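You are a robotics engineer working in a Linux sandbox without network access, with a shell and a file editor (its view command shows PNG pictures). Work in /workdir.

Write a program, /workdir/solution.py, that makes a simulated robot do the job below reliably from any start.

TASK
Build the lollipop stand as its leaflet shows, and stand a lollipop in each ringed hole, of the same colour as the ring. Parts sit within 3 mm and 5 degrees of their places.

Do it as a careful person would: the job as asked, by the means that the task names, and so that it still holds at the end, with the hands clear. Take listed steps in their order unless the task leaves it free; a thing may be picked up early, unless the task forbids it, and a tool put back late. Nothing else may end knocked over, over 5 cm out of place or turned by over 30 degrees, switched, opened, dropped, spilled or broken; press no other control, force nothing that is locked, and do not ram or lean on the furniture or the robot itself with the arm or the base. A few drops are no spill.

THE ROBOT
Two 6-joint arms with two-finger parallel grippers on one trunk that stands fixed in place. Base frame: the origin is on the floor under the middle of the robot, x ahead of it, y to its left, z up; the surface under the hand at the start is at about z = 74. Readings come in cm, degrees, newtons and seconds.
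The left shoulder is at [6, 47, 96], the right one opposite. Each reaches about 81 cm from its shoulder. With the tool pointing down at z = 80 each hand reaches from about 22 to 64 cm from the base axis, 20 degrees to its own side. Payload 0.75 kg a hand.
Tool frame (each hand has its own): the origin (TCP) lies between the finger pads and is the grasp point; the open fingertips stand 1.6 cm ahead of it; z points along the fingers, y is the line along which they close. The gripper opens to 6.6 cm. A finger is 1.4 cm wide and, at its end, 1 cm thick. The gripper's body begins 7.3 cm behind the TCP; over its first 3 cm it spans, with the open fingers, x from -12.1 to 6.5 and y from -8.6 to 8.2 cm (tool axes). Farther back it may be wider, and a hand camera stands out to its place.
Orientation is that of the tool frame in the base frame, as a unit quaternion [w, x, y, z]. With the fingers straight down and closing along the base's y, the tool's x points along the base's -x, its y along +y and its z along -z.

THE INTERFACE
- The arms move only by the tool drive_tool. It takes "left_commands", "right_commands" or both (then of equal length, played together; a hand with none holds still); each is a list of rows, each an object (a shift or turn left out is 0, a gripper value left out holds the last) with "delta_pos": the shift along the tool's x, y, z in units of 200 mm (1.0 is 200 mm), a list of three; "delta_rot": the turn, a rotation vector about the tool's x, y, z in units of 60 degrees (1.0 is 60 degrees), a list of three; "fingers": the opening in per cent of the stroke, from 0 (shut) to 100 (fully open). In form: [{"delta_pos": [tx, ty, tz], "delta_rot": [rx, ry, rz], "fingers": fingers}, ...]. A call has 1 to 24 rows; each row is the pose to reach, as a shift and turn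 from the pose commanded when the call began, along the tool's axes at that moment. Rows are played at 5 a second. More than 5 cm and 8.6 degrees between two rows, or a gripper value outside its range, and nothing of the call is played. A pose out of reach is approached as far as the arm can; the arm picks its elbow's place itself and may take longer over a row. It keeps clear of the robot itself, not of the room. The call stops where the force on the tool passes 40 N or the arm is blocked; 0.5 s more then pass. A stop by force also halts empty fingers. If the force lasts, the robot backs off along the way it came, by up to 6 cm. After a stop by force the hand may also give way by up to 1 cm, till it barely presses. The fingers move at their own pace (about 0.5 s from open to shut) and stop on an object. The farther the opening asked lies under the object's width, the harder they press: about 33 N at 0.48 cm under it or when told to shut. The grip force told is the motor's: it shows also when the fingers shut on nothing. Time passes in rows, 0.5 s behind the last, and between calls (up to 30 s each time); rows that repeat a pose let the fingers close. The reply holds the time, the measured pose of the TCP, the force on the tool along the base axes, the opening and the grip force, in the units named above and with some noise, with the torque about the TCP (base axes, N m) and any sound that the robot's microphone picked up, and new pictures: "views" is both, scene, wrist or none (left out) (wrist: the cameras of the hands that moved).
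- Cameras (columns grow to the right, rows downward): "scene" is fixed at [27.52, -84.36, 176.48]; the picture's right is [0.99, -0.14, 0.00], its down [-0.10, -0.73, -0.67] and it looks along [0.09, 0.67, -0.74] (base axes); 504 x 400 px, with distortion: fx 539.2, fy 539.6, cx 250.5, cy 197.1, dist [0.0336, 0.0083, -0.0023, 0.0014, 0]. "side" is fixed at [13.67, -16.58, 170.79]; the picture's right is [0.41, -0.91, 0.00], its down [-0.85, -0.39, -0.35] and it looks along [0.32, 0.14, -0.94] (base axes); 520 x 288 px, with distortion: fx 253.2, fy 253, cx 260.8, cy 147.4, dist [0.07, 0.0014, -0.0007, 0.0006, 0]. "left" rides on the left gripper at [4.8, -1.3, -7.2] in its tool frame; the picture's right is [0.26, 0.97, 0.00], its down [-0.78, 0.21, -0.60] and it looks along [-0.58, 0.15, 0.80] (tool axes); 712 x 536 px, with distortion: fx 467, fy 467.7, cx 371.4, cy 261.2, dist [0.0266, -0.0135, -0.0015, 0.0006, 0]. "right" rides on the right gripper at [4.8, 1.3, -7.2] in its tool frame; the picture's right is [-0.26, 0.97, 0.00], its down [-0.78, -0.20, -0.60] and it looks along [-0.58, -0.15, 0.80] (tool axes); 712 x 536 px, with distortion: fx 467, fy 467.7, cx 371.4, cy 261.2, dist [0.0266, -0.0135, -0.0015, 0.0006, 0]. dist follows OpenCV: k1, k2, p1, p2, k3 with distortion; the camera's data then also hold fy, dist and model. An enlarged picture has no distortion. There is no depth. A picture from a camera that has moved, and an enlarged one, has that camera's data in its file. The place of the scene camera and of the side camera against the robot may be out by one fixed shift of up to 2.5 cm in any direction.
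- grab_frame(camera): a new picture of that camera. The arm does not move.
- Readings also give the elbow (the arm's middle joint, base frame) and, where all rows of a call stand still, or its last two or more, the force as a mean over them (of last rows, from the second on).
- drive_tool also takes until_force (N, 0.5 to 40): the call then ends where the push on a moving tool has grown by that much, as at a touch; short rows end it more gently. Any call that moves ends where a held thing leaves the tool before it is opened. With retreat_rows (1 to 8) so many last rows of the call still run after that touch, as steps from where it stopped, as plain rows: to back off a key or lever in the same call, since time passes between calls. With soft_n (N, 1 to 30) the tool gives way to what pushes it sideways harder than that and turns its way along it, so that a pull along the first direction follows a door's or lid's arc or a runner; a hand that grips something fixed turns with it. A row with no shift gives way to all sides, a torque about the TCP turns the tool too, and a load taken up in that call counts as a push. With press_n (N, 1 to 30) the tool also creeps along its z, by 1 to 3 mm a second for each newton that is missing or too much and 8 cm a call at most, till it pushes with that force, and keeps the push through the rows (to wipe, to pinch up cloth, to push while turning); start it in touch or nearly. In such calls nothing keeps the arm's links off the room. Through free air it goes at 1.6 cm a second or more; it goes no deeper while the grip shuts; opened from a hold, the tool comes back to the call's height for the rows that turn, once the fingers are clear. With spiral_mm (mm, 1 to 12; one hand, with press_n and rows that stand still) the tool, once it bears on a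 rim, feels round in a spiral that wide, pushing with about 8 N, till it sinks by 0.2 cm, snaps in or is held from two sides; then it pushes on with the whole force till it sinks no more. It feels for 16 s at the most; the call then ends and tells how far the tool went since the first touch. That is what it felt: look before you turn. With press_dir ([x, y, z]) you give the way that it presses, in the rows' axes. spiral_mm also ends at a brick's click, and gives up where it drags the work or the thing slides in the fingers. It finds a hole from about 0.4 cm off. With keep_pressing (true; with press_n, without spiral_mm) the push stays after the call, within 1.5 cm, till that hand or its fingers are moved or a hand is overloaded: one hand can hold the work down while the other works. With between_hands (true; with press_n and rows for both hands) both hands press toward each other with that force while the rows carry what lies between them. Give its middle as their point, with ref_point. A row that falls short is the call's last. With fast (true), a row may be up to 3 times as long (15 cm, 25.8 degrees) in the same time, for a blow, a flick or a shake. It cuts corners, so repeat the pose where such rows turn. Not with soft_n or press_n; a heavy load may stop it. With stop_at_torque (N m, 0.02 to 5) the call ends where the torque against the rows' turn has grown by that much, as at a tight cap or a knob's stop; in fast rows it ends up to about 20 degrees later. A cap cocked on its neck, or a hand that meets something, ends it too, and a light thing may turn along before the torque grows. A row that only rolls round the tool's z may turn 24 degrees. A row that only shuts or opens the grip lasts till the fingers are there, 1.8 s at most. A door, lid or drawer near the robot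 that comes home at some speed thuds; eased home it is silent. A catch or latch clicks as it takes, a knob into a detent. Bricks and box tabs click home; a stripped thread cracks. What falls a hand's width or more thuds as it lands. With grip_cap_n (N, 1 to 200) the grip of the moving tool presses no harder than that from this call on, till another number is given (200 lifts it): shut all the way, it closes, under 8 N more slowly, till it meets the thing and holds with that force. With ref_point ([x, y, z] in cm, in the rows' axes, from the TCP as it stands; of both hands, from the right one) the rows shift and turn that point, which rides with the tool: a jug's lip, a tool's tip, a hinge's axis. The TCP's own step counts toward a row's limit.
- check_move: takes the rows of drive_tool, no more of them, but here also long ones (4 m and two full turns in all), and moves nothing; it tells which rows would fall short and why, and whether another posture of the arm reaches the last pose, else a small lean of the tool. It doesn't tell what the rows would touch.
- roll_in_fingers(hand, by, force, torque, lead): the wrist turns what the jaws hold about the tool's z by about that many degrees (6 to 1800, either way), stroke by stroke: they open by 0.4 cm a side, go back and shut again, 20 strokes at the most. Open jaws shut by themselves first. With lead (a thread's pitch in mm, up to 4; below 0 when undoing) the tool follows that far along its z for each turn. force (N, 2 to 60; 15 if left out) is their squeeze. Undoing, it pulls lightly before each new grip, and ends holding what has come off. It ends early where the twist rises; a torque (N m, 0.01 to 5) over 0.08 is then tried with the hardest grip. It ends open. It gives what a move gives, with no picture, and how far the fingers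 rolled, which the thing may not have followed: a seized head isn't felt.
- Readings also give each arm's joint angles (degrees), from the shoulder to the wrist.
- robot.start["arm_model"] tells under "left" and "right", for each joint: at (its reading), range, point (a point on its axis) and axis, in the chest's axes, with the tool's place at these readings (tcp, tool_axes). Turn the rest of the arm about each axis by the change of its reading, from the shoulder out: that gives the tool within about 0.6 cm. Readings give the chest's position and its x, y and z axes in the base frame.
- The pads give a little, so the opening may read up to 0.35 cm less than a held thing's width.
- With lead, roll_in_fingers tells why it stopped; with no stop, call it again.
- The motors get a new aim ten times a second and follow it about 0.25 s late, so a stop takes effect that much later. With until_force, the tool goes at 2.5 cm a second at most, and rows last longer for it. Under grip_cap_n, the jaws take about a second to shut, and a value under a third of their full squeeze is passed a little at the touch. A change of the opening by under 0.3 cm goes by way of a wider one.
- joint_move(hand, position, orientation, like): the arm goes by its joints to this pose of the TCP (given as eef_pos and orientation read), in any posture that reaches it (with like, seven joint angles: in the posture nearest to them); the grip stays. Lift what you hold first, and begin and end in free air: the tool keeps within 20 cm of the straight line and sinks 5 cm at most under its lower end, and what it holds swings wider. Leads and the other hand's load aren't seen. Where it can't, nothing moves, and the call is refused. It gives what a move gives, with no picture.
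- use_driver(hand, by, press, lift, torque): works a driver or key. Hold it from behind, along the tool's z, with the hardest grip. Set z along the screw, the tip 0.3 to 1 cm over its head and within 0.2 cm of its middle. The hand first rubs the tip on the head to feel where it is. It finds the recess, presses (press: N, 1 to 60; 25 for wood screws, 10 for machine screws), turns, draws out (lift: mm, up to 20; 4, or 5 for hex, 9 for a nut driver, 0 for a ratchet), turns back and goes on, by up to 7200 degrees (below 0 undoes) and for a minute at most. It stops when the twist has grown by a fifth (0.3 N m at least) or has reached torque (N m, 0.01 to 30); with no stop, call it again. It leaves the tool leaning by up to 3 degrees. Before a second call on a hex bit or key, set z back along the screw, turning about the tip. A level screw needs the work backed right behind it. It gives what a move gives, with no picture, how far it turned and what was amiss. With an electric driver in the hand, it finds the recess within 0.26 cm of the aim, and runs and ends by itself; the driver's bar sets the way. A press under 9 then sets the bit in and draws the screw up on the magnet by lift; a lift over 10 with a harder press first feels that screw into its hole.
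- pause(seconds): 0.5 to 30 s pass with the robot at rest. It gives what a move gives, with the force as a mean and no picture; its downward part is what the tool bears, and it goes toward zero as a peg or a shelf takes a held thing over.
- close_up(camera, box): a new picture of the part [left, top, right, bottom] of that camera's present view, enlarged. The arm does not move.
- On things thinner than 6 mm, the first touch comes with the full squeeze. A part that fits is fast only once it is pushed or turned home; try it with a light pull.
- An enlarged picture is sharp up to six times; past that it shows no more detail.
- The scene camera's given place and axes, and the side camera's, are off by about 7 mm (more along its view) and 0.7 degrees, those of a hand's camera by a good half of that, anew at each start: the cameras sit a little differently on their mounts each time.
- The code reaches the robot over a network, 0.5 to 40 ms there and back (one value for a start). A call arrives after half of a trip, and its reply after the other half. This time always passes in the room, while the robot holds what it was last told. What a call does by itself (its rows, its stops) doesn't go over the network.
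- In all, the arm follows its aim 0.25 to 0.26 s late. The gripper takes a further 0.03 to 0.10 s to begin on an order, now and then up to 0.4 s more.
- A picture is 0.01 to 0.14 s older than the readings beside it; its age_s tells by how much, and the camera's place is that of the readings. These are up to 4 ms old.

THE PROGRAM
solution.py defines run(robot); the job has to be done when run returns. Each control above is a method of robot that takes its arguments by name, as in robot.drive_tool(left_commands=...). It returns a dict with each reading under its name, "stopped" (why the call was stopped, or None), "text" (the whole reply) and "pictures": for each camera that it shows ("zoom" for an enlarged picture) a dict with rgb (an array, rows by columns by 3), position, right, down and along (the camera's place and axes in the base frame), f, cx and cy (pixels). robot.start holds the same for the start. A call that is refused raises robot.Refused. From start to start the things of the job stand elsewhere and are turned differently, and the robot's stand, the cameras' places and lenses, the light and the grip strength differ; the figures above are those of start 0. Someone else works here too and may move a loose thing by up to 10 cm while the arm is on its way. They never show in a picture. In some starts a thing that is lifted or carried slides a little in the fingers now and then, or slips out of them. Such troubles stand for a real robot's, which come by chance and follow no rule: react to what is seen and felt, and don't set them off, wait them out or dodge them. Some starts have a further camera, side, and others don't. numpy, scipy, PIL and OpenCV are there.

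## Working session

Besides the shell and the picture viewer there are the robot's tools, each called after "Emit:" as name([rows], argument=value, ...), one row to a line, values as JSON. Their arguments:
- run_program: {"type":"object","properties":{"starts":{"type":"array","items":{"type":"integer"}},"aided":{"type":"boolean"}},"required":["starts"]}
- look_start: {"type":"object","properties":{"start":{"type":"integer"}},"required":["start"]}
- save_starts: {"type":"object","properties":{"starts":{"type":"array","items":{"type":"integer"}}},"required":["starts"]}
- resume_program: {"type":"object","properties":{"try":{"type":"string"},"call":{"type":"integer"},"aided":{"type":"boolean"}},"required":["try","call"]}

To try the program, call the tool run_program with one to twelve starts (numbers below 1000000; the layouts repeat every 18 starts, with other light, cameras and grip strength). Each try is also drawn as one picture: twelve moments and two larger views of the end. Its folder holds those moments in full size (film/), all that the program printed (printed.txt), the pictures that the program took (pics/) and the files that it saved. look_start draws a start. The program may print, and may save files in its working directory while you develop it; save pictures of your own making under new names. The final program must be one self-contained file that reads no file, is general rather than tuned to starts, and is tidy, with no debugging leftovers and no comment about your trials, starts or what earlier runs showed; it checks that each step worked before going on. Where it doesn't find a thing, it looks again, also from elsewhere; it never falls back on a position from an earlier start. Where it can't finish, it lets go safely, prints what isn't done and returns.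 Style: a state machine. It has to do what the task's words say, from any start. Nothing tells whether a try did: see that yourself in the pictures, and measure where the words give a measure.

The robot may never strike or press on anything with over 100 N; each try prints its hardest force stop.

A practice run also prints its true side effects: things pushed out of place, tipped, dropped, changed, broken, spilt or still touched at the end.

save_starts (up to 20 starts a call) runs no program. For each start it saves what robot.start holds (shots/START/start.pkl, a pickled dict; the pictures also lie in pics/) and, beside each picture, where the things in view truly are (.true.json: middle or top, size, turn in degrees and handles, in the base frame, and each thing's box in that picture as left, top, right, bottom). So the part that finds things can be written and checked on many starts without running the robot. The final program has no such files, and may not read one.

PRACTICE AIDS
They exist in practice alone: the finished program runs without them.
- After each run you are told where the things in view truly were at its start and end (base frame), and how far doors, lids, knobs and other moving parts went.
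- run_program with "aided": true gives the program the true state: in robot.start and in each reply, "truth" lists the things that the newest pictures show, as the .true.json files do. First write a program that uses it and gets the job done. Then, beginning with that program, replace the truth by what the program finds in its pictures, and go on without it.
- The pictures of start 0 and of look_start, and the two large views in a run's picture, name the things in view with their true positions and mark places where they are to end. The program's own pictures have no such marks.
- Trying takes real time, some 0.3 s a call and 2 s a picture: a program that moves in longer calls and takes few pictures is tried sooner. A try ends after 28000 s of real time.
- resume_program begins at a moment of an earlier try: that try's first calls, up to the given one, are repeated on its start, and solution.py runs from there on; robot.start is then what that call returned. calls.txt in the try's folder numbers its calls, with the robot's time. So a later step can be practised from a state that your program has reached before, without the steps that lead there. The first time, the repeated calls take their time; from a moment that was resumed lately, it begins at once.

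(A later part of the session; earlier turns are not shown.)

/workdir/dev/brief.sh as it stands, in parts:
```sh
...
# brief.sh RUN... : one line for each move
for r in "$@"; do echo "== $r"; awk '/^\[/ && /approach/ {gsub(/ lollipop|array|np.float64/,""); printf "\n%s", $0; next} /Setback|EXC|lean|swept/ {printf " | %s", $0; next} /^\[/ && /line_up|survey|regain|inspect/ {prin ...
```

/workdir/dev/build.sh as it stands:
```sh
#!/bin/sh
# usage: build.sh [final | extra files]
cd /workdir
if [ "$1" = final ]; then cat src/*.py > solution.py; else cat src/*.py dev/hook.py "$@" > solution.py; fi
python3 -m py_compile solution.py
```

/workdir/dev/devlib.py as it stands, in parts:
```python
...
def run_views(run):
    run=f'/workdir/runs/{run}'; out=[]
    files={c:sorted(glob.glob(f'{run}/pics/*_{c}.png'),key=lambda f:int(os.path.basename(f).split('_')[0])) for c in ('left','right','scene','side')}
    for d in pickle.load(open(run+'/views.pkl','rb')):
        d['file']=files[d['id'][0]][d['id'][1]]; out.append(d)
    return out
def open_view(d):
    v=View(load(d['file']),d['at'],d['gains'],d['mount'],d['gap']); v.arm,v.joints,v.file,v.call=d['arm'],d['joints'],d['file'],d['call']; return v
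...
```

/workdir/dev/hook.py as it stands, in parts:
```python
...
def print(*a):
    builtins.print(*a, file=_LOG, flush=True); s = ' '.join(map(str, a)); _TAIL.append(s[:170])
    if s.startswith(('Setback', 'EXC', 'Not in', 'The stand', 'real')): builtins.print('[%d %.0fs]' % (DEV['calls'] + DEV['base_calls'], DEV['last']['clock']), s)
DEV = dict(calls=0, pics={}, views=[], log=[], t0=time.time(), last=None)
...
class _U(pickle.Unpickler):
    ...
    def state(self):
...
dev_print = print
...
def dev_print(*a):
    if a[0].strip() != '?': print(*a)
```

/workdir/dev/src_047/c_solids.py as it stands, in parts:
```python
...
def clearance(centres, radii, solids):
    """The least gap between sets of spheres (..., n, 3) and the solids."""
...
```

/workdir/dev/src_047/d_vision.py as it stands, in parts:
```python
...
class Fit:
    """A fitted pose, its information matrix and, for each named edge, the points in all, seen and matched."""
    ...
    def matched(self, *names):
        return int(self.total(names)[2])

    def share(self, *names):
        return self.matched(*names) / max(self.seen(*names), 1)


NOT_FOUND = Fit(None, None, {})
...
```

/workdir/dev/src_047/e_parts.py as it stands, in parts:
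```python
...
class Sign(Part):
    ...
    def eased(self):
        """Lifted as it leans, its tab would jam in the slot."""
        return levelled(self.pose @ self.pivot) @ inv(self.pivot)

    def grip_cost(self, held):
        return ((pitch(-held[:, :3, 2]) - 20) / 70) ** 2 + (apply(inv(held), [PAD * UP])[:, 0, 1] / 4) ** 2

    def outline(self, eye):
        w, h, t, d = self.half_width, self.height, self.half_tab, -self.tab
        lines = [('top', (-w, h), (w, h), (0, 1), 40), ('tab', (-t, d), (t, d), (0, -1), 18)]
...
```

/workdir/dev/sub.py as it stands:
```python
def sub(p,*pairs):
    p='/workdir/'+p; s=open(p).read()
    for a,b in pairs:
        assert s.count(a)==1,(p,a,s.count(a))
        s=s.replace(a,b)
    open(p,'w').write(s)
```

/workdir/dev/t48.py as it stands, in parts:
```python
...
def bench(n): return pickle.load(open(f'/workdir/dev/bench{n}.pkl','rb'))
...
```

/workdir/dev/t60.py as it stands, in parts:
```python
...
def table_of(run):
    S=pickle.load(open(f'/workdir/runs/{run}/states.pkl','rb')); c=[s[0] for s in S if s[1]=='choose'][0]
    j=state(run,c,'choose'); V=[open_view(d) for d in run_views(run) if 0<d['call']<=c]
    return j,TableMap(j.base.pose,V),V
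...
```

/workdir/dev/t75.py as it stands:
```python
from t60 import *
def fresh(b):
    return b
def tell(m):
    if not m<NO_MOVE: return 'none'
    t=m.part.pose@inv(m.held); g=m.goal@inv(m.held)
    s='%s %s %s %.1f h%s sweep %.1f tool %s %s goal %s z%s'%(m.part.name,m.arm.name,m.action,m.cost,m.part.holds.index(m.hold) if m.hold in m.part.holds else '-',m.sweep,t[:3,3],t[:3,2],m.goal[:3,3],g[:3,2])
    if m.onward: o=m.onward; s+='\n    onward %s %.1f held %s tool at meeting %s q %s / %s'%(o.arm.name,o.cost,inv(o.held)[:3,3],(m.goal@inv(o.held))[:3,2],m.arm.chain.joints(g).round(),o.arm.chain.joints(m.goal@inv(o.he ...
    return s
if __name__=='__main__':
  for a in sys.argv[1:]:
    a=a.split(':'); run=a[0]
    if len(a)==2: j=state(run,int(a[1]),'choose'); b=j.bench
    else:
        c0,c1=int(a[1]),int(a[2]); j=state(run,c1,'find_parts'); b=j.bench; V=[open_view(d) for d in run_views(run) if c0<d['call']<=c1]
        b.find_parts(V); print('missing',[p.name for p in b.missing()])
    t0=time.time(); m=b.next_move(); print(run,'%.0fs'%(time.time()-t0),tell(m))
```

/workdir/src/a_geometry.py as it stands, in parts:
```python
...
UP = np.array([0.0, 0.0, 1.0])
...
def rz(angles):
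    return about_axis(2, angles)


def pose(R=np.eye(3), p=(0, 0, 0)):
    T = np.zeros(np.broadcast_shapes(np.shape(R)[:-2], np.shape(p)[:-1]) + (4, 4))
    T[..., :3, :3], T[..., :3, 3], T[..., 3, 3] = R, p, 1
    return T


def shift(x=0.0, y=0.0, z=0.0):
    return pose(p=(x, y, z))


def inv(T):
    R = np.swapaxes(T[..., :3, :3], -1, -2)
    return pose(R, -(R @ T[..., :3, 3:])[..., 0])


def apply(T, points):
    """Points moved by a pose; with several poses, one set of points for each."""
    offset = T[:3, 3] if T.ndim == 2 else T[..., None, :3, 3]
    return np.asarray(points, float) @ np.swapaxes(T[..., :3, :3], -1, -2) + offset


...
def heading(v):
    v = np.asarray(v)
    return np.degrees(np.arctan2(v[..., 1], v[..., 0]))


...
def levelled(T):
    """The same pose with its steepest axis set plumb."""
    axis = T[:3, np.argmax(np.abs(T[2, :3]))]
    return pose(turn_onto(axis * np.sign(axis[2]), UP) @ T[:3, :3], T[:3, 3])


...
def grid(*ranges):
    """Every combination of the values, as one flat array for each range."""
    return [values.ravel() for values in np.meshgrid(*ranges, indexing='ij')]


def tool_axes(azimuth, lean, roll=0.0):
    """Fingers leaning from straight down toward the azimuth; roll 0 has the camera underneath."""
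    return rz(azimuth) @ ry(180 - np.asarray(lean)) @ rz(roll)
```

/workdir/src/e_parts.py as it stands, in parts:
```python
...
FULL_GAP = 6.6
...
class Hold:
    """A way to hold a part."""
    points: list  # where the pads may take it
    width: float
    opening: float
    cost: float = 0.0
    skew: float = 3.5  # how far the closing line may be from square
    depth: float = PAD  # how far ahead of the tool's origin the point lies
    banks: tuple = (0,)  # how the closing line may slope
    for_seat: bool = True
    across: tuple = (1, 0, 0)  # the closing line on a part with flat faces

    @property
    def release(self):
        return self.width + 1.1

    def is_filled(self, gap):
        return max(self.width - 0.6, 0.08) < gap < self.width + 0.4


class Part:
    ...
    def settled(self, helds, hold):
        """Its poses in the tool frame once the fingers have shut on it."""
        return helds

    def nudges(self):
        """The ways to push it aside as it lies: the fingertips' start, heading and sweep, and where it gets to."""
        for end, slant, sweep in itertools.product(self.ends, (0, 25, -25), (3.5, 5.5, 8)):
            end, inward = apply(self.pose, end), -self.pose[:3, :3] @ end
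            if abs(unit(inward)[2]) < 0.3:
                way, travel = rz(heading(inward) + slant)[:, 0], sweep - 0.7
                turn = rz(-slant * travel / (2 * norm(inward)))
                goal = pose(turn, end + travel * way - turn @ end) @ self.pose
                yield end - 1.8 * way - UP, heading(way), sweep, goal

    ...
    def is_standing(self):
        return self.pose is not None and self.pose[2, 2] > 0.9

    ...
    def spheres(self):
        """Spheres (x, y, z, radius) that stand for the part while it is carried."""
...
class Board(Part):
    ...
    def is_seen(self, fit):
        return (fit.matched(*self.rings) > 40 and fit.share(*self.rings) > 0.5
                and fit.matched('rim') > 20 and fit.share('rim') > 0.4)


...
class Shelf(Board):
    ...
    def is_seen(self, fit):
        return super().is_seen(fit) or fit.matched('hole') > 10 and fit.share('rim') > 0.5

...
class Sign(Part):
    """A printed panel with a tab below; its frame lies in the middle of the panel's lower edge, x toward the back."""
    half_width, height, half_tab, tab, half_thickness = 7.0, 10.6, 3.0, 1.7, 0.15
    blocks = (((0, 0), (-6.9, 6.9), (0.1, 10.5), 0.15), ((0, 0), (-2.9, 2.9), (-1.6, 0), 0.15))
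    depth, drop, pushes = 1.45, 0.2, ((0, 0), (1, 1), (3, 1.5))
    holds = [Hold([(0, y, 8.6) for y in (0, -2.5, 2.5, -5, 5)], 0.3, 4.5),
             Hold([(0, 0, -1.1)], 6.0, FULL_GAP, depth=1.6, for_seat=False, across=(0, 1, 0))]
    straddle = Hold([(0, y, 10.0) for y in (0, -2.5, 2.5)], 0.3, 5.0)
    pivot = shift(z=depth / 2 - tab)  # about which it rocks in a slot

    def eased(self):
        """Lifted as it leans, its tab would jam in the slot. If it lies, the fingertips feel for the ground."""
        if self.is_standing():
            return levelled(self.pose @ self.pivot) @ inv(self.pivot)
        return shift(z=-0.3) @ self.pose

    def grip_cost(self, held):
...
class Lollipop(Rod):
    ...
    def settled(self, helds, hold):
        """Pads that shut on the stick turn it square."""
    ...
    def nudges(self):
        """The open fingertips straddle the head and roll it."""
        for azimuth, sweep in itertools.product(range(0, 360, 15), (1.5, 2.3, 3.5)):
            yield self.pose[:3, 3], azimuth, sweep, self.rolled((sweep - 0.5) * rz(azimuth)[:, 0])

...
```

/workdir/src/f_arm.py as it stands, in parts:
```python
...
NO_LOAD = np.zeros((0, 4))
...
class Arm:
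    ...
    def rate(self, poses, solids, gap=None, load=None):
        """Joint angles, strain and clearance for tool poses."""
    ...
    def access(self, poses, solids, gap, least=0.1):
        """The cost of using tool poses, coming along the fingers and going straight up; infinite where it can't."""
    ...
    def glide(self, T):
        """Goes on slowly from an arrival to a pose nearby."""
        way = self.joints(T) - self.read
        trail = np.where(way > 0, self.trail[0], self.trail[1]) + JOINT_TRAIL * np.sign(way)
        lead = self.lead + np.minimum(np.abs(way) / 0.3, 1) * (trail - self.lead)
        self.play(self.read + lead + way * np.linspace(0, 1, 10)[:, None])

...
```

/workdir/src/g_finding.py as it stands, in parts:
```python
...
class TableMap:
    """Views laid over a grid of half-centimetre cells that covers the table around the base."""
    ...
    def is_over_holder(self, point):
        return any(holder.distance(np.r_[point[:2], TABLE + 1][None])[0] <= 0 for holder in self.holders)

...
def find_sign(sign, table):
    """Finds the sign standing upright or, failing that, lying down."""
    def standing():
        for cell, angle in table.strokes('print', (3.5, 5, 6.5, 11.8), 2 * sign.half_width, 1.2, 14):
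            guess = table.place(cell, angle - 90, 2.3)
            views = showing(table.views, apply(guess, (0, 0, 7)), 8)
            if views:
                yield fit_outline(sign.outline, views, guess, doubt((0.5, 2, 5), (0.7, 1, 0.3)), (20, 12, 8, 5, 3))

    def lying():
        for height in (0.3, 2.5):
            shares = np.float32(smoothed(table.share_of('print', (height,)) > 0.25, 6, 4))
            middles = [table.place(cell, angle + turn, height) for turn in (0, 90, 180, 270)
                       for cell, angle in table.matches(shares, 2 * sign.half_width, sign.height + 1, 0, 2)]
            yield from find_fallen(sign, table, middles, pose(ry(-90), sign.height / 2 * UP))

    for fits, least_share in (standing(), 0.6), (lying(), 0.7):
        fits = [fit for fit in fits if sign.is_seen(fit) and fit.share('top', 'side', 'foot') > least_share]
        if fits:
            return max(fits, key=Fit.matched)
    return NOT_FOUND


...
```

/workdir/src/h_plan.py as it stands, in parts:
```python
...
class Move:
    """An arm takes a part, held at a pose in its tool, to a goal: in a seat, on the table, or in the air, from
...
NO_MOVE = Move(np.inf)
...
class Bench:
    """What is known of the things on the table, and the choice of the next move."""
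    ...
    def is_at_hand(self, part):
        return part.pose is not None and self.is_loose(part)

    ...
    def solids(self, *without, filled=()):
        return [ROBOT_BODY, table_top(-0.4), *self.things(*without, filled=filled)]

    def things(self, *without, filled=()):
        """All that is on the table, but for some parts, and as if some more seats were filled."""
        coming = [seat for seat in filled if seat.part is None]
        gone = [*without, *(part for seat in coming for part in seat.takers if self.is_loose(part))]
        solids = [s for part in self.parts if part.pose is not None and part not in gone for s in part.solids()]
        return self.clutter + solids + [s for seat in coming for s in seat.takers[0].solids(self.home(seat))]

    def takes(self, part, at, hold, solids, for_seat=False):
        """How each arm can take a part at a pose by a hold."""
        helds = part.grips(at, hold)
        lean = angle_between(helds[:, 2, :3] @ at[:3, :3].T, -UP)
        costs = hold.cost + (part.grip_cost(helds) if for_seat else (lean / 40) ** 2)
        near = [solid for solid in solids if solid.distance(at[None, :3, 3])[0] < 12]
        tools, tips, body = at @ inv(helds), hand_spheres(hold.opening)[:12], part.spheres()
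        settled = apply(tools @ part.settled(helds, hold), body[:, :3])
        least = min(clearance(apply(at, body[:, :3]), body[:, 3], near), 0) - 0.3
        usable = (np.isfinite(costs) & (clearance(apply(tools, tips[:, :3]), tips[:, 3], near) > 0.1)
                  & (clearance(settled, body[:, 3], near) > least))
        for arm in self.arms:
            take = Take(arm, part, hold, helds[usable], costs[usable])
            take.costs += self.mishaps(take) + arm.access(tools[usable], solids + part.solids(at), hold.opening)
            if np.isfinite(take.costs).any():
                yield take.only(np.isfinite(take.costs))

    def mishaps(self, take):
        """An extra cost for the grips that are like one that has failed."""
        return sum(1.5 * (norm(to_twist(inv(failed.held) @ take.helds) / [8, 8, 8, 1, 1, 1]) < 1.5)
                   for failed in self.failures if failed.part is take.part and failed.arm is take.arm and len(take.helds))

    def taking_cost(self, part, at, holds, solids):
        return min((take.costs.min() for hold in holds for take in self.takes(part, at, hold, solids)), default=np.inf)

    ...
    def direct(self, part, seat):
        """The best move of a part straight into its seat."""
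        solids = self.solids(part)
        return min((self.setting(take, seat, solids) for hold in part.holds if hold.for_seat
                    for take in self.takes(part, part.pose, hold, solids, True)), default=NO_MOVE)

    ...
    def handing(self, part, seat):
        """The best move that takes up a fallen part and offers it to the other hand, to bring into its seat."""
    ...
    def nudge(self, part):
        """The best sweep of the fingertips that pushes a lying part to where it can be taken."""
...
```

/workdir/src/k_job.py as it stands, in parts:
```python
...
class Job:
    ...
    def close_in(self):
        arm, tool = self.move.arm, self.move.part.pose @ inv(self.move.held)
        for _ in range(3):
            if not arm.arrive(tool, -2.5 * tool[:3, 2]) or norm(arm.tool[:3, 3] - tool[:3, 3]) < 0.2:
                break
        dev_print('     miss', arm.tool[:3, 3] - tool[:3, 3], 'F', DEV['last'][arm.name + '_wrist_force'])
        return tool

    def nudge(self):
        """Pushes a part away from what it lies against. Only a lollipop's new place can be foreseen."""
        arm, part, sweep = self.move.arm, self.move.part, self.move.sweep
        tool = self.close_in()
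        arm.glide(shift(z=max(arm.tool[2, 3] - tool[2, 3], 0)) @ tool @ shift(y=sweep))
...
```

```bash
cd /workdir/dev; cat > /tmp/e4.py <<'EOF'
from sub import sub
sub('src/g_finding.py',
("""    for fits, least_share in (standing(), 0.6), (lying(), 0.7):
        fits = [fit for fit in fits if sign.is_seen(fit) and fit.share('top', 'side', 'foot') > least_share]
        if fits:
            return max(fits, key=Fit.matched)
    return NOT_FOUND
""","""    def sure(fits, least_share):
        return [fit for fit in fits if sign.is_seen(fit) and fit.share('top', 'side', 'foot') > least_share]

    upright = sure(standing(), 0.6)
    in_holder = [fit for fit in upright if table.is_over_holder(fit.pose[:3, 3])]
    return max(in_holder or sure(lying(), 0.7) or upright, key=Fit.matched, default=NOT_FOUND)
"""),
("""    \"\"\"Finds the sign standing upright or, failing that, lying down.\"\"\"
""","""    \"\"\"Finds the sign standing in its holder or, failing that, lying down.\"\"\"
"""))
sub('src/e_parts.py',
("""    across: tuple = (1, 0, 0)  # the closing line on a part with flat faces
""","""    across: tuple = (1, 0, 0)  # the closing line on a part with flat faces
    dip: float = 0.0  # how far the fingers then go on, to bear on what lies before them
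"""),
("6.0, FULL_GAP, depth=1.6, for_seat=False, across=(0, 1, 0))]",
 "6.0, FULL_GAP, depth=2.2, for_seat=False, across=(0, 1, 0), dip=1.2)]"),
("""    straddle = Hold([(0, y, 10.0) for y in (0, -2.5, 2.5)], 0.3, 5.0)
""","""    straddle, nudging = Hold([(0, y, 10.0) for y in (0, -2.5, 2.5)], 0.3, 5.0), Hold([], 0.0, 0.0, dip=1.6)
"""),
("""        \"\"\"Lifted as it leans, its tab would jam in the slot. If it lies, the fingertips feel for the ground.\"\"\"
        if self.is_standing():
            return levelled(self.pose @ self.pivot) @ inv(self.pivot)
        return shift(z=-0.3) @ self.pose
""","""        \"\"\"Lifted as it leans, its tab would jam in the slot.\"\"\"
        return levelled(self.pose @ self.pivot) @ inv(self.pivot) if self.is_standing() else self.pose

    def nudges(self):
        \"\"\"The shut fingertips bear on it and drag it.\"\"\"
        for azimuth, sweep in () if self.is_standing() else itertools.product(range(0, 360, 30), (6, 13)):
            yield apply(self.pose, self.height / 2 * UP), azimuth, sweep, pose(p=sweep * rz(azimuth)[:, 0]) @ self.pose
"""),
("""        \"\"\"Its poses in the tool frame once the fingers have shut on it.\"\"\"
        return helds
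""","""        \"\"\"Its poses in the tool frame once the fingers have shut on it.\"\"\"
        return shift(z=-0.6 * hold.dip) @ helds
"""))
sub('src/h_plan.py',
("""        settled = apply(tools @ part.settled(helds, hold), body[:, :3])
""","""        settled = apply(tools @ part.settled(helds, hold), body[:, :3])
"""),
("""                for arm in self.arms:
                    costs = (arm.access(tools, solids + part.solids(), hold.opening) + height + sweep / 4
                             + arm.access(pose(p=sweep * way) @ tools, solids, hold.opening) + (lean / 40) ** 2)
                    tool = tools[np.argmin(costs)]
                    moves.append(Move(costs.min() / 2, arm, part, hold, inv(tool) @ part.pose, goal,
                                      action='nudge', sweep=sweep * (way @ tool[:3, 1])))
        for move in moves:
            move.cost += 3 * max(3.4 - clearance(move.goal[None, :3, 3], 0, self.things(part)), 0)
        moves = [move for move in sorted(moves)[:16] if move < NO_MOVE]
""","""                costs = np.array([arm.access(tools, solids + part.solids(), hold.opening)
                                  + arm.access(pose(p=sweep * way) @ tools, solids, hold.opening) for arm in self.arms])
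                costs = (costs + height + sweep / 4 + (lean / 40) ** 2) / 2
                costs += 3 * max(3.4 - clearance(goal[None, :3, 3], 0, self.things(part)), 0)
                i, j = np.unravel_index(np.argmin(costs), costs.shape)
                moves.append(Move(costs[i, j], self.arms[i], part, hold, inv(tools[j]) @ part.pose, goal,
                                  action='nudge', sweep=sweep * (way @ tools[j, :3, 1])))
        moves = [move for move in sorted(moves)[:16] if move < NO_MOVE]
"""))
sub('src/k_job.py',
("""        dev_print('     miss', arm.tool[:3, 3] - tool[:3, 3], 'F', DEV['last'][arm.name + '_wrist_force'])
        return tool
""","""        dev_print('     miss', arm.tool[:3, 3] - tool[:3, 3], 'F', DEV['last'][arm.name + '_wrist_force'])
        if self.move.hold.dip:
            tool = tool @ shift(z=self.move.hold.dip)
            arm.glide(tool)
            dev_print('     dip', arm.tool[:3, 3] - tool[:3, 3], 'F', DEV['last'][arm.name + '_wrist_force'])
        return tool
"""))
EOF
PYTHONPATH=. python3 /tmp/e4.py; grep -n "def nudge" -A14 ../src/k_job.py | sed -n 1,8p;  python3 t75.py 050_start13:192 050_start6:200 050_start10:187 050_start15:156 050_start1:157 047_start4:204 047_start3:100:121 050_start10:144:162 050_start13:150:167
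```

```text
243:    def nudge(self):
244-        """Pushes a part away from what it lies against. Only a lollipop's new place can be foreseen."""
245-        arm, part, sweep = self.move.arm, self.move.part, self.move.sweep
246-        tool = self.close_in()
247-        arm.glide(shift(z=max(arm.tool[2, 3] - tool[2, 3], 0)) @ tool @ shift(y=sweep))
248-        dev_print('     swept', inv(tool)[:3] @ arm.tool[:, 3], 'F', DEV['last'][arm.name + '_wrist_force'])
249-        arm.slide(shift(z=LIFT) @ arm.tool)
250-        if not isinstance(part, Lollipop):
050_start13 1s sign right nudge 6.1 h- sweep 6.0 tool [ 68.12 -46.23  76.97] [ 0.41 -0.   -0.91] goal [ 63.6  -42.07  74.15] z[ 0.41 -0.   -0.91]
050_start6 1s none
050_start10 1s none
050_start15 1s none
050_start1 2s sign left grasp 1.1 h1 sweep 0.0 tool [44.49  9.69 80.27] [ 0.15 -0.   -0.99] goal [ 42.   0. 108.] z[ 0.92 -0.38 -0.06]
    onward right 0.9 held [ 0.   -0.51  9.  ] tool at meeting [0.28 0.84 0.47] q [-67.  17. 101. 112.  49. -62.] / [ 39.  18. 117. 149.  76.  34.]
047_start4 2s shelf left nudge 7.9 h- sweep -5.5 tool [33.43  9.53 76.47] [ 0.19 -0.09 -0.98] goal [31.81 -6.7  75.66] z[ 0.2  -0.07 -0.98]
missing []
047_start3 1s post right nudge 18.5 h- sweep 5.5 tool [ 36.66 -31.39  76.1 ] [ 0.56 -0.17 -0.81] goal [ 40.64 -20.47  75.06] z[ 0.56 -0.17 -0.81]
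missing []
050_start10 1s sign left grasp 3.4 h0 sweep 0.0 tool [40.14 47.92 85.3 ] [ 0.02 -0.83 -0.56] goal [56.48 -3.64 85.76] z[ 0.   -0.83 -0.56]
missing []
050_start13 1s sign right nudge 5.9 h- sweep 6.0 tool [ 68.23 -46.2   76.91] [ 0.31  0.   -0.95] goal [ 63.6  -42.04  74.18] z[ 0.31  0.   -0.95]
```

```bash
cd /workdir/dev; cat > /tmp/e5.py <<'EOF'
from sub import sub
sub('src/k_job.py',
("""        if self.move.hold.dip:
            tool = tool @ shift(z=self.move.hold.dip)
            arm.glide(tool)
            dev_print('     dip', arm.tool[:3, 3] - tool[:3, 3], 'F', DEV['last'][arm.name + '_wrist_force'])
        return tool
""","""        if self.move.hold.dip:
            arm.glide(tool @ shift(z=self.move.hold.dip))
            dev_print('     dip', arm.tool[:3, 3] - tool[:3, 3], 'F', DEV['last'][arm.name + '_wrist_force'])
        return tool
"""),
("""        arm.glide(shift(z=max(arm.tool[2, 3] - tool[2, 3], 0)) @ tool @ shift(y=sweep))
""","""        arm.glide(shift(z=max(arm.tool[2, 3] - tool[2, 3], 0) - self.move.hold.dip) @ tool @ shift(y=sweep))
"""))
EOF
PYTHONPATH=. python3 /tmp/e5.py; cat > t81.py <<'EOF'
from t75 import *
for run,c in (('050_start6',200),('050_start10',187),('050_start15',156)):
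    b=state(run,c,'choose').bench; part=b.sign; hold, solids, body = part.nudging, b.solids(part), part.spheres()
    lean, flip, height = grid(np.arange(-42, 43, 6), (1, -1), (0.3, 0.9))
    print(run,[round(float(clearance(apply(part.pose, body[:, :3]), body[:, 3], [s])),1) for s in solids])
    least = min(clearance(apply(part.pose, body[:, :3]), body[:, 3], solids), 0.3) - 0.2
    for start, azimuth, sweep, goal in part.nudges():
        g=clearance(apply(goal, body[:, :3]), body[:, 3], solids)
        if g>least:
            way, R = rz(azimuth)[:, 0], tool_axes(azimuth - 90 * flip, lean, 180)
            lift = height + np.abs(R[:, 2]) @ (0.7, 0, 0.5)
            tools = pose(R, start + lift[:, None] * UP - 1.1 * R[:, :, 2])
            print('  ',azimuth,sweep,[(round(a.rate(tools,solids+part.solids(),0,NO_LOAD)[2].max(),1),round(a.access(tools,solids+part.solids(),0).min(),1),round(a.access(pose(p=sweep*way)@tools,solids,0).min(),1)) for a in b.arms].__str__().replace('np.float64',''),b.taking_cost(part,goal,part.holds,solids))
EOF
python3 t81.py; cat > t82.py <<'EOF'
from t60 import *
for a in sys.argv[1:]:
    a=a.split(':'); run=a[0]
    if len(a)==1: j,t,V=table_of(run)
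    else:
        c0,c1=int(a[1]),int(a[2]); j=state(run,c1,'find_parts'); V=[open_view(d) for d in run_views(run) if c0<d['call']<=c1]; t=TableMap(j.base.pose,V)
    f=find_sign(j.bench.sign,t); print(run,f.pose[:3,3],f.matched(),round(f.share('top','side','foot'),2),t.is_over_holder(f.pose[:3,3]))
EOF
python3 t82.py 050_start10:144:162 045_start170 045_start171 045_start172 045_start173 045_start175 045_start176 044_start169
```

```text
050_start6 [33.9, -0.1, 23.8, 3.6, 13.7, 27.8, 1.7, 0.1, 8.9, 2.9, 2.5, 16.2, 16.5, 28.9, 31.1, 44.9, 42.4, 40.8, 35.2, 39.1, 41.0, 38.9, 36.2, 37.3, 39.7, 12.8, 15.8, 28.2, 28.3]
   270 6 [((-0.8), (inf), (0.0)), ((-inf), (inf), (inf))] 0.7173197431190539
050_start10 [39.3, 0.1, 4.6, 16.5, 34.8, 28.1, -0.5, -0.1, 8.2, 2.5, 2.1, 9.0, 9.1, 16.8, 11.5, 24.7, 26.0, 30.6, 32.6, 21.3, 21.9, 15.3, 14.9, 26.6, 29.4, 23.9, 19.7, 12.8, 11.5]
   270 6 [((-inf), (inf), (inf)), ((-inf), (inf), (inf))] inf
   270 13 [((-inf), (inf), (inf)), ((-inf), (inf), (inf))] 0.8333402581633309
050_start15 [38.2, -0.1, 37.7, 0.5, 0.5, 13.1, -0.7, 13.5, 16.9, 16.1, 16.4, 31.5, 31.9, 49.3, 49.3, 38.5, 40.4, 49.3, 49.3, 49.3, 49.3, 45.0, 47.3, 17.6, 20.5, 49.3, 49.3, 43.1, 43.3]
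   0 6 [((-2.7), (inf), (inf)), ((-inf), (inf), (inf))] inf
   0 13 [((-2.7), (inf), (inf)), ((-inf), (inf), (inf))] inf
   30 6 [((-2.7), (inf), (inf)), ((-inf), (inf), (inf))] inf
   30 13 [((-2.7), (inf), (inf)), ((-inf), (inf), (inf))] inf
   60 6 [((-1.2), (inf), (inf)), ((-inf), (inf), (inf))] inf
   60 13 [((-1.2), (inf), (inf)), ((-inf), (inf), (inf))] inf
   90 6 [((-1.2), (inf), (inf)), ((-inf), (inf), (inf))] inf
   90 13 [((-1.2), (inf), (0.0)), ((-inf), (inf), (inf))] inf
   120 6 [((-1.3), (inf), (inf)), ((-inf), (inf), (inf))] 2.3680987074860544
   120 13 [((-1.3), (inf), (1.9)), ((-inf), (inf), (inf))] 1.4253499869539032
   150 6 [((-2.7), (inf), (inf)), ((-inf), (inf), (inf))] inf
   150 13 [((-2.7), (inf), (inf)), ((-inf), (inf), (inf))] inf
   180 6 [((-2.7), (inf), (inf)), ((-inf), (inf), (inf))] inf
   180 13 [((-2.7), (inf), (inf)), ((-inf), (inf), (inf))] inf
   210 6 [((-2.7), (inf), (inf)), ((-inf), (inf), (inf))] inf
   210 13 [((-2.7), (inf), (inf)), ((-inf), (inf), (inf))] inf
   240 6 [((-1.2), (inf), (inf)), ((-inf), (inf), (inf))] inf
   240 13 [((-1.2), (inf), (inf)), ((-inf), (inf), (inf))] inf
   270 6 [((-1.2), (inf), (inf)), ((-inf), (inf), (inf))] inf
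   270 13 [((-1.2), (inf), (inf)), ((-inf), (inf), (inf))] inf
   300 6 [((-1.3), (inf), (inf)), ((-inf), (inf), (inf))] inf
   300 13 [((-1.3), (inf), (inf)), ((-inf), (inf), (inf))] inf
   330 6 [((-2.7), (inf), (inf)), ((-inf), (inf), (inf))] inf
   330 13 [((-2.7), (inf), (inf)), ((-inf), (inf), (inf))] inf
050_start10 [40.06 42.41 76.31] 68 0.63 False
045_start170 [ 45.76 -31.97  76.3 ] 687 0.85 True
045_start171 [ 39.17 -24.47  75.9 ] 224 0.94 True
045_start172 [ 61.07 -28.83  76.38] 567 0.86 True
045_start173 [ 56.49 -29.27  76.33] 558 0.92 True
045_start175 [ 44.19 -30.73  76.34] 612 0.87 True
045_start176 [ 47.71 -33.49  76.31] 832 0.93 True
044_start169 [ 56.93 -23.7   76.44] 367 0.93 True
```

```bash
cd /workdir/dev; cat > /tmp/e6.py <<'EOF'
from sub import sub
sub('src/g_finding.py',
("""    upright = sure(standing(), 0.6)
    in_holder = [fit for fit in upright if table.is_over_holder(fit.pose[:3, 3])]
    return max(in_holder or sure(lying(), 0.7) or upright, key=Fit.matched, default=NOT_FOUND)
""","""    upright = sure(standing(), 0.6)
    in_holder = [fit for fit in upright if table.is_over_holder(fit.pose[:3, 3])]
    return max(in_holder or sure(lying(), 0.7) or sure(upright, 0.8), key=Fit.matched, default=NOT_FOUND)
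"""))
sub('src/e_parts.py',
("""        for azimuth, sweep in () if self.is_standing() else itertools.product(range(0, 360, 30), (6, 13)):
            yield apply(self.pose, self.height / 2 * UP), azimuth, sweep, pose(p=sweep * rz(azimuth)[:, 0]) @ self.pose
""","""        starts = apply(self.pose, np.stack(grid([0], (-4.5, 0, 4.5), (2.5, 8)), -1))
        for azimuth, sweep in () if self.is_standing() else itertools.product(range(0, 360, 30), (6, 13)):
            yield starts, azimuth, sweep, pose(p=sweep * rz(azimuth)[:, 0]) @ self.pose
"""),
("yield end - 1.8 * way - UP, heading(way)","yield (end - 1.8 * way - UP)[None], heading(way)"),
("yield self.pose[:3, 3], azimuth, sweep,","yield self.pose[None, :3, 3], azimuth, sweep,"),
("the fingertips' start, heading and sweep, and where it gets to","the fingertips' starts, heading and sweep, and where it gets to"))
sub('src/h_plan.py',
("for start, azimuth, sweep, goal in part.nudges():","for starts, azimuth, sweep, goal in part.nudges():"),
("tools = pose(R, start + lift[:, None] * UP - 1.1 * R[:, :, 2])","tools = pose(R, starts[:, None] + lift[:, None] * UP - 1.1 * R[:, :, 2])"),
("""                i, j = np.unravel_index(np.argmin(costs), costs.shape)
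                moves.append(Move(costs[i, j], self.arms[i], part, hold, inv(tools[j]) @ part.pose, goal,
                                  action='nudge', sweep=sweep * (way @ tools[j, :3, 1])))
""","""                i, j, k = np.unravel_index(np.argmin(costs), costs.shape)
                moves.append(Move(costs.min(), self.arms[i], part, hold, inv(tools[j, k]) @ part.pose, goal,
                                  action='nudge', sweep=sweep * (way @ R[k, :, 1])))
"""))
EOF
PYTHONPATH=. python3 /tmp/e6.py;  python3 t75.py 050_start13:192 050_start6:200 050_start10:187 050_start15:156  047_start4:204; grep -l "nudge" ../runs/04[45]*/log.txt | head -3
```

```text
050_start13 1s sign right nudge 5.7 h- sweep 6.0 tool [ 65.61 -47.21  76.87] [ 0.31 -0.   -0.95] goal [ 63.6  -42.07  74.15] z[ 0.31 -0.   -0.95]
050_start6 1s sign right nudge 6.2 h- sweep -6.0 tool [ 61.13 -18.61  77.13] [ 0.41 -0.   -0.91] goal [ 53.71 -19.88  74.25] z[ 0.41 -0.   -0.91]
050_start10 1s none
050_start15 2s sign right nudge 20.8 h- sweep -6.0 tool [ 58.68 -34.91  76.93] [ 0.31 -0.   -0.95] goal [ 63.08 -25.74  74.23] z[ 0.31 -0.   -0.95]
047_start4 3s shelf left nudge 7.9 h- sweep -5.5 tool [33.43  9.53 76.47] [ 0.19 -0.09 -0.98] goal [31.81 -6.7  75.66] z[ 0.2  -0.07 -0.98]
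../runs/044_start164/log.txt
../runs/044_start167/log.txt
../runs/044_start168/log.txt
```

```bash
cd /workdir; cat > dev/drop3.py <<'EOF'

DROPS = ['sign']
def _next(self):
    seat = self.steps[2][0]
    if not self.is_at_hand(self.sign): return NO_MOVE
    return next((m for f in (lambda: self.direct(self.sign, seat), lambda: self.handing(self.sign, seat), lambda: self.nudge(self.sign)) if (m := f()) < NO_MOVE), NO_MOVE)
Bench.next_move = _next
def _stop(job, name):
    DEV['rec'] = DEV.get('rec', 0) + (name == 'recover')
    if name == 'line_up': builtins.print('HELD'); job.move.arm.load = NO_LOAD; job.move = None
    return DEV['rec'] >= 5 or name == 'line_up'
DEV['stop'] = _stop
EOF
dev/build.sh dev/drop.py dev/drop3.py
```

```text
(no output)
```

Emit:
run_program(starts=[0,3,6,7,13,15], aided=true)

```text
start 0: the program ran to its end; ended at 363 s after 107 calls; force stops 0; side effects: lo sign is still touched; lo sign does not stay where it was left; picture: runs/051_start0/film.png
truly, at the start (base frame, cm): stand post middle [49.1, -21.3, 79.5], turned -83.0 degrees; stand post middle [49.9, -28.3, 79.5], turned -83.0 degrees; stand shelf middle [37.3, -27.2, 74.9], turned -76.0 degrees; lollipop sign middle [58.7, -23.7, 80.7], turned -83.0 degrees; purple lollipop middle [50.0, 28.0, 74.9], turned -96.0 degrees; blue lollipop middle [36.4, 24.6, 74.9], turned -91.0 degrees; pink lollipop middle [66.7, 29.2, 74.9], turned -139.0 degrees; red lollipop middle [37.8, 27.6, 74.9], turned 121.0 degrees; yellow lollipop middle [66.1, 21.8, 74.9], turned -108.0 degrees; green lollipop middle [54.9, 34.6, 74.9], turned -76.0 degrees; orange lollipop middle [31.9, 11.4, 74.9], turned 176.0 degrees; brown lollipop middle [43.4, 14.7, 78.8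], turned -129.0 degrees; lollipop holder middle [46.8, 18.0, 75.0], turned -90.0 degrees; stand base middle [46.8, -3.5, 75.3], turned -90.0 degrees; folded orange t-shirt middle [47.0, 44.5, 77.1], turned -89.0 degrees; folded orange t-shirt middle [47.3, 44.9, 75.0], turned -91.0 degrees
truly, at the end (base frame, cm): stand post middle [48.7, -21.3, 79.5], turned -83.0 degrees; stand post middle [49.6, -28.2, 79.5], turned -83.0 degrees; stand shelf middle [37.3, -27.2, 74.9], turned -76.0 degrees; lollipop sign middle [51.9, -3.6, 95.5], turned 89.0 degrees; purple lollipop middle [50.0, 28.0, 74.9], turned -96.0 degrees; blue lollipop middle [36.4, 24.6, 74.9], turned -91.0 degrees; pink lollipop middle [66.7, 29.2, 74.9], turned -139.0 degrees; red lollipop middle [37.8, 27.6, 74.9], turned 121.0 degrees; yellow lollipop middle [66.1, 21.8, 74.9], turned -108.0 degrees; green lollipop middle [54.9, 34.6, 74.9], turned -76.0 degrees; orange lollipop middle [31.9, 11.4, 74.9], turned 176.0 degrees; stand base middle [46.8, -3.5, 75.3], turned -90.0 degrees; brown lollipop middle [43.4, 14.7, 78.8], turned -129.0 degrees; lollipop leaflet middle [73.2, -3.5, 87.3], turned -90.0 degrees; green toffee middle [37.1, -53.1, 75.2], turned 77.0 degrees; purple toffee middle [37.0, -48.0, 75.2], turned 172.0 degrees
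[43 126s] Setback: let the sign fall in row 1 at [ 55. -10.  85.].
HELD
filled 0
[107 363s] real 404 s, cpu 97 s

start 3: the program ran to its end; ended at 242 s after 83 calls; force stops 0; side effects: lo sign is still touched; picture: runs/051_start3/film.png
truly, at the start (base frame, cm): stand post middle [44.5, -22.7, 79.5], turned -105.0 degrees; stand post middle [42.7, -29.5, 79.5], turned -105.0 degrees; stand shelf middle [29.3, -3.5, 74.9], turned -90.0 degrees; lollipop sign middle [52.5, -28.5, 80.7], turned -105.0 degrees; purple lollipop middle [51.9, 8.7, 74.9], turned -78.0 degrees; blue lollipop middle [28.5, 11.7, 74.9], turned 60.0 degrees; pink lollipop middle [47.4, 25.9, 74.9], turned 111.0 degrees; red lollipop middle [38.4, 21.3, 78.8], turned -176.0 degrees; yellow lollipop middle [37.9, 26.6, 74.9], turned -95.0 degrees; green lollipop middle [54.3, 0.6, 74.9], turned -53.0 degrees; orange lollipop middle [30.3, -22.4, 74.9], turned 117.0 degrees; brown lollipop middle [38.4, 14.7, 78.8], turned -129.0 degrees; lollipop holder middle [41.8, 18.0, 75.0], turned -90.0 degrees; stand base middle [41.8, -3.5, 75.3], turned -90.0 degrees; folded orange t-shirt middle [42.0, 44.5, 77.1], turned -89.0 degrees; parts holder middle [47.9, -27.3, 75.0], turned -105.0 degrees
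truly, at the end (base frame, cm): stand post middle [44.1, -22.7, 79.5], turned -106.0 degrees; stand post middle [42.3, -29.5, 79.5], turned -103.0 degrees; stand shelf middle [29.3, -3.5, 74.9], turned -90.0 degrees; lollipop sign middle [46.6, -3.5, 94.6], turned 90.0 degrees; purple lollipop middle [51.9, 8.7, 74.9], turned -78.0 degrees; blue lollipop middle [28.5, 11.7, 74.9], turned 60.0 degrees; pink lollipop middle [47.4, 25.9, 74.9], turned 111.0 degrees; red lollipop middle [38.4, 21.3, 78.8], turned -176.0 degrees; yellow lollipop middle [37.9, 26.6, 74.9], turned -95.0 degrees; green lollipop middle [54.3, 0.6, 74.9], turned -53.0 degrees; orange lollipop middle [30.3, -22.4, 74.9], turned 117.0 degrees; stand base middle [41.8, -3.5, 75.3], turned -90.0 degrees; brown lollipop middle [38.4, 14.7, 78.8], turned -129.0 degrees; lollipop leaflet middle [68.2, -3.5, 87.3], turned -90.0 degrees; green toffee middle [39.5, -48.7, 75.2], turned -96.0 degrees; purple toffee middle [39.9, -53.9, 75.2], turned 134.0 degrees
[44 122s] Setback: let the sign fall in row 1 at [ 51. -12.  86.].
HELD
filled 0
[83 242s] real 243 s, cpu 42 s

start 6: the program ran to its end; ended at 240 s after 83 calls; force stops 0; side effects: lo sign is still touched; picture: runs/051_start6/film.png
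truly, at the start (base frame, cm): stand post middle [37.5, -21.8, 79.5], turned -68.0 degrees; stand post middle [40.1, -28.3, 79.5], turned -68.0 degrees; stand shelf middle [36.1, 2.7, 74.9], turned -94.0 degrees; lollipop sign middle [47.4, -21.6, 80.7], turned -68.0 degrees; purple lollipop middle [55.0, 32.7, 74.9], turned 165.0 degrees; blue lollipop middle [36.2, 34.6, 74.9], turned -96.0 degrees; pink lollipop middle [60.1, 14.7, 75.3], turned -57.0 degrees; red lollipop middle [57.9, 0.8, 74.9], turned 97.0 degrees; yellow lollipop middle [46.3, 33.2, 74.9], turned 58.0 degrees; green lollipop middle [65.7, 31.7, 74.9], turned -125.0 degrees; orange lollipop middle [30.6, 28.1, 74.9], turned -32.0 degrees; stand base middle [46.8, 1.5, 75.3], turned -90.0 degrees; brown lollipop middle [43.4, 19.7, 78.8], turned -129.0 degrees; folded orange t-shirt middle [47.0, 49.5, 77.1], turned -89.0 degrees; folded orange t-shirt middle [47.3, 49.9, 75.0], turned -91.0 degrees; lollipop holder middle [46.8, 23.0, 75.0], turned -90.0 degrees
truly, at the end (base frame, cm): stand post middle [37.5, -21.8, 79.5], turned -69.0 degrees; stand post middle [40.0, -28.3, 79.5], turned -69.0 degrees; stand shelf middle [36.1, 2.7, 74.9], turned -94.0 degrees; lollipop sign middle [51.5, 1.4, 94.7], turned -90.0 degrees; purple lollipop middle [55.0, 32.7, 74.9], turned 165.0 degrees; blue lollipop middle [36.2, 34.6, 74.9], turned -96.0 degrees; pink lollipop middle [60.1, 14.7, 75.3], turned -57.0 degrees; red lollipop middle [57.9, 0.8, 74.9], turned 97.0 degrees; yellow lollipop middle [46.3, 33.2, 74.9], turned 58.0 degrees; green lollipop middle [65.7, 31.7, 74.9], turned -125.0 degrees; orange lollipop middle [30.6, 28.1, 74.9], turned -32.0 degrees; stand base middle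 [46.8, 1.5, 75.3], turned -90.0 degrees; brown lollipop middle [43.4, 19.7, 78.8], turned -129.0 degrees; lollipop leaflet middle [73.3, 1.5, 87.3], turned -90.0 degrees; green toffee middle [38.5, -53.1, 75.2], turned -106.0 degrees; green toffee middle [37.1, -48.1, 75.2], turned 77.0 degrees
[44 122s] Setback: let the sign fall in row 4 at [53.  1. 90.].
HELD
filled 0
[83 240s] real 244 s, cpu 41 s

start 7: the program ran to its end; ended at 510 s after 170 calls; force stops 0; side effects: lo sign is still touched; picture: runs/051_start7/film.png
truly, at the start (base frame, cm): stand post middle [48.4, -19.7, 79.5], turned -95.0 degrees; stand post middle [47.8, -26.7, 79.5], turned -95.0 degrees; stand shelf middle [33.9, -14.3, 74.9], turned 107.0 degrees; lollipop sign middle [57.3, -24.0, 80.7], turned -95.0 degrees; purple lollipop middle [67.4, 34.2, 74.9], turned 94.0 degrees; blue lollipop middle [32.8, 33.9, 74.9], turned -38.0 degrees; pink lollipop middle [33.8, 9.8, 74.9], turned -63.0 degrees; red lollipop middle [32.6, 22.4, 74.9], turned -152.0 degrees; yellow lollipop middle [43.3, 34.2, 74.9], turned 94.0 degrees; green lollipop middle [59.5, -8.5, 74.9], turned -142.0 degrees; orange lollipop middle [60.8, 32.5, 74.9], turned -70.0 degrees; brown lollipop middle [43.4, 19.7, 78.8], turned -129.0 degrees; stand base middle [46.8, 1.5, 75.3], turned -90.0 degrees; lollipop holder middle [46.8, 23.0, 75.0], turned -90.0 degrees; parts holder middle [52.6, -23.6, 75.0], turned -95.0 degrees; folded orange t-shirt middle [47.0, 49.5, 77.1], turned -89.0 degrees
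truly, at the end (base frame, cm): stand post middle [38.5, -19.5, 79.5], turned -88.0 degrees; stand post middle [38.9, -26.5, 79.5], turned -86.0 degrees; stand shelf middle [32.7, -14.4, 74.9], turned 97.0 degrees; lollipop sign middle [51.6, 1.2, 94.6], turned -90.0 degrees; purple lollipop middle [67.4, 34.2, 74.9], turned 94.0 degrees; blue lollipop middle [32.8, 33.9, 74.9], turned -38.0 degrees; pink lollipop middle [33.8, 9.8, 74.9], turned -63.0 degrees; red lollipop middle [32.6, 22.4, 74.9], turned -152.0 degrees; yellow lollipop middle [43.3, 34.2, 74.9], turned 94.0 degrees; green lollipop middle [59.3, 1.4, 74.9], turned -26.0 degrees; orange lollipop middle [60.8, 32.5, 74.9], turned -70.0 degrees; stand base middle [46.8, 1.5, 75.3], turned -90.0 degrees; brown lollipop middle [43.4, 19.7, 78.8], turned -129.0 degrees; lollipop leaflet middle [73.4, 1.6, 87.3], turned -90.0 degrees; green toffee middle [37.1, -48.1, 75.2], turned 77.0 degrees; green toffee middle [38.5, -53.1, 75.2], turned -106.0 degrees
[45 126s] Setback: let the sign fall in row 4 at [53. -1. 89.].
[65 165s] Setback: no part that is next in turn can be reached.
[84 231s] Setback: no part that is next in turn can be reached.
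HELD
filled 0
[170 510s] real 548 s, cpu 130 s

start 13: the program ran to its end; ended at 231 s after 83 calls; force stops 0; side effects: lo sign is still touched; picture: runs/051_start13/film.png
truly, at the start (base frame, cm): stand post middle [33.6, -30.5, 79.5], turned -70.0 degrees; stand post middle [36.0, -37.1, 79.5], turned -70.0 degrees; stand shelf middle [35.3, -4.7, 74.9], turned -94.0 degrees; lollipop sign middle [43.5, -30.7, 80.7], turned -70.0 degrees; purple lollipop middle [60.1, 7.2, 75.3], turned -59.0 degrees; blue lollipop middle [36.5, 23.0, 74.9], turned 81.0 degrees; pink lollipop middle [30.9, 13.4, 74.9], turned -12.0 degrees; red lollipop middle [46.6, 24.4, 74.9], turned -19.0 degrees; yellow lollipop middle [64.4, 17.5, 74.9], turned 104.0 degrees; green lollipop middle [63.5, 26.8, 74.9], turned 164.0 degrees; orange lollipop middle [30.6, 24.2, 74.9], turned 40.0 degrees; brown lollipop middle [43.4, 9.7, 78.8], turned -129.0 degrees; lollipop holder middle [46.8, 13.0, 75.0], turned -90.0 degrees; folded orange t-shirt middle [47.0, 39.5, 77.1], turned -89.0 degrees; stand base middle [46.8, -8.5, 75.3], turned -90.0 degrees; folded orange t-shirt middle [47.3, 40.0, 75.0], turned -91.0 degrees
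truly, at the end (base frame, cm): stand post middle [33.3, -30.6, 79.5], turned -70.0 degrees; stand post middle [35.6, -37.2, 79.5], turned -70.0 degrees; stand shelf middle [35.3, -4.7, 74.9], turned -94.0 degrees; lollipop sign middle [51.6, -8.9, 94.6], turned -90.0 degrees; purple lollipop middle [60.1, 7.2, 75.3], turned -59.0 degrees; blue lollipop middle [36.5, 23.0, 74.9], turned 81.0 degrees; pink lollipop middle [30.9, 13.4, 74.9], turned -12.0 degrees; red lollipop middle [46.6, 24.4, 74.9], turned -19.0 degrees; yellow lollipop middle [64.4, 17.5, 74.9], turned 104.0 degrees; green lollipop middle [63.5, 26.8, 74.9], turned 164.0 degrees; orange lollipop middle [30.6, 24.2, 74.9], turned 40.0 degrees; stand base middle [46.8, -8.5, 75.3], turned -90.0 degrees; brown lollipop middle [43.4, 9.7, 78.8], turned -129.0 degrees; lollipop leaflet middle [73.2, -8.5, 87.3], turned -90.0 degrees; lollipop holder middle [46.8, 13.0, 75.0], turned -90.0 degrees; purple toffee middle [37.0, -53.0, 75.2], turned 172.0 degrees
[43 116s] Setback: let the sign fall in row 5 at [52. -9. 90.].
HELD
filled 0
[83 231s] real 222 s, cpu 41 s

start 15: the program ran to its end; ended at 231 s after 82 calls; force stops 0; side effects: lo sign is still touched; picture: runs/051_start15/film.png
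truly, at the start (base frame, cm): stand post middle [43.8, -29.1, 79.5], turned -82.0 degrees; stand post middle [44.8, -36.1, 79.5], turned -82.0 degrees; stand shelf middle [34.1, -18.8, 74.9], turned 77.0 degrees; lollipop sign middle [53.5, -31.3, 80.7], turned -82.0 degrees; purple lollipop middle [52.9, 22.9, 74.9], turned 115.0 degrees; blue lollipop middle [33.2, 0.9, 74.9], turned -27.0 degrees; pink lollipop middle [34.8, 22.6, 74.9], turned -105.0 degrees; red lollipop middle [41.3, 23.3, 74.9], turned 76.0 degrees; yellow lollipop middle [58.3, -12.0, 74.9], turned 144.0 degrees; green lollipop middle [65.3, 17.8, 74.9], turned 142.0 degrees; orange lollipop middle [30.7, 20.6, 74.9], turned -93.0 degrees; brown lollipop middle [43.4, 9.7, 78.8], turned -129.0 degrees; stand base middle [46.8, -8.5, 75.3], turned -90.0 degrees; lollipop holder middle [46.8, 13.0, 75.0], turned -90.0 degrees; parts holder middle [48.8, -32.0, 75.0], turned -82.0 degrees; folded orange t-shirt middle [47.0, 39.5, 77.1], turned -89.0 degrees
truly, at the end (base frame, cm): stand post middle [43.5, -29.2, 79.5], turned -81.0 degrees; stand post middle [44.6, -36.2, 79.5], turned -81.0 degrees; stand shelf middle [34.1, -18.8, 74.9], turned 77.0 degrees; lollipop sign middle [51.4, -8.1, 94.4], turned -91.0 degrees; purple lollipop middle [52.9, 22.9, 74.9], turned 115.0 degrees; blue lollipop middle [33.2, 0.9, 74.9], turned -27.0 degrees; pink lollipop middle [34.8, 22.6, 74.9], turned -105.0 degrees; red lollipop middle [41.3, 23.3, 74.9], turned 76.0 degrees; yellow lollipop middle [58.3, -12.0, 74.9], turned 144.0 degrees; green lollipop middle [65.3, 17.8, 74.9], turned 142.0 degrees; orange lollipop middle [30.7, 20.6, 74.9], turned -93.0 degrees; stand base middle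 [46.8, -8.5, 75.3], turned -90.0 degrees; brown lollipop middle [43.4, 9.7, 78.8], turned -129.0 degrees; lollipop leaflet middle [73.2, -8.5, 87.3], turned -90.0 degrees; lollipop holder middle [46.8, 13.0, 75.0], turned -90.0 degrees; purple toffee middle [37.0, -53.0, 75.2], turned 172.0 degrees
[45 126s] Setback: let the sign fall in row 2 at [ 53. -15.  87.].
HELD
filled 0
[82 231s] real 228 s, cpu 38 s
```

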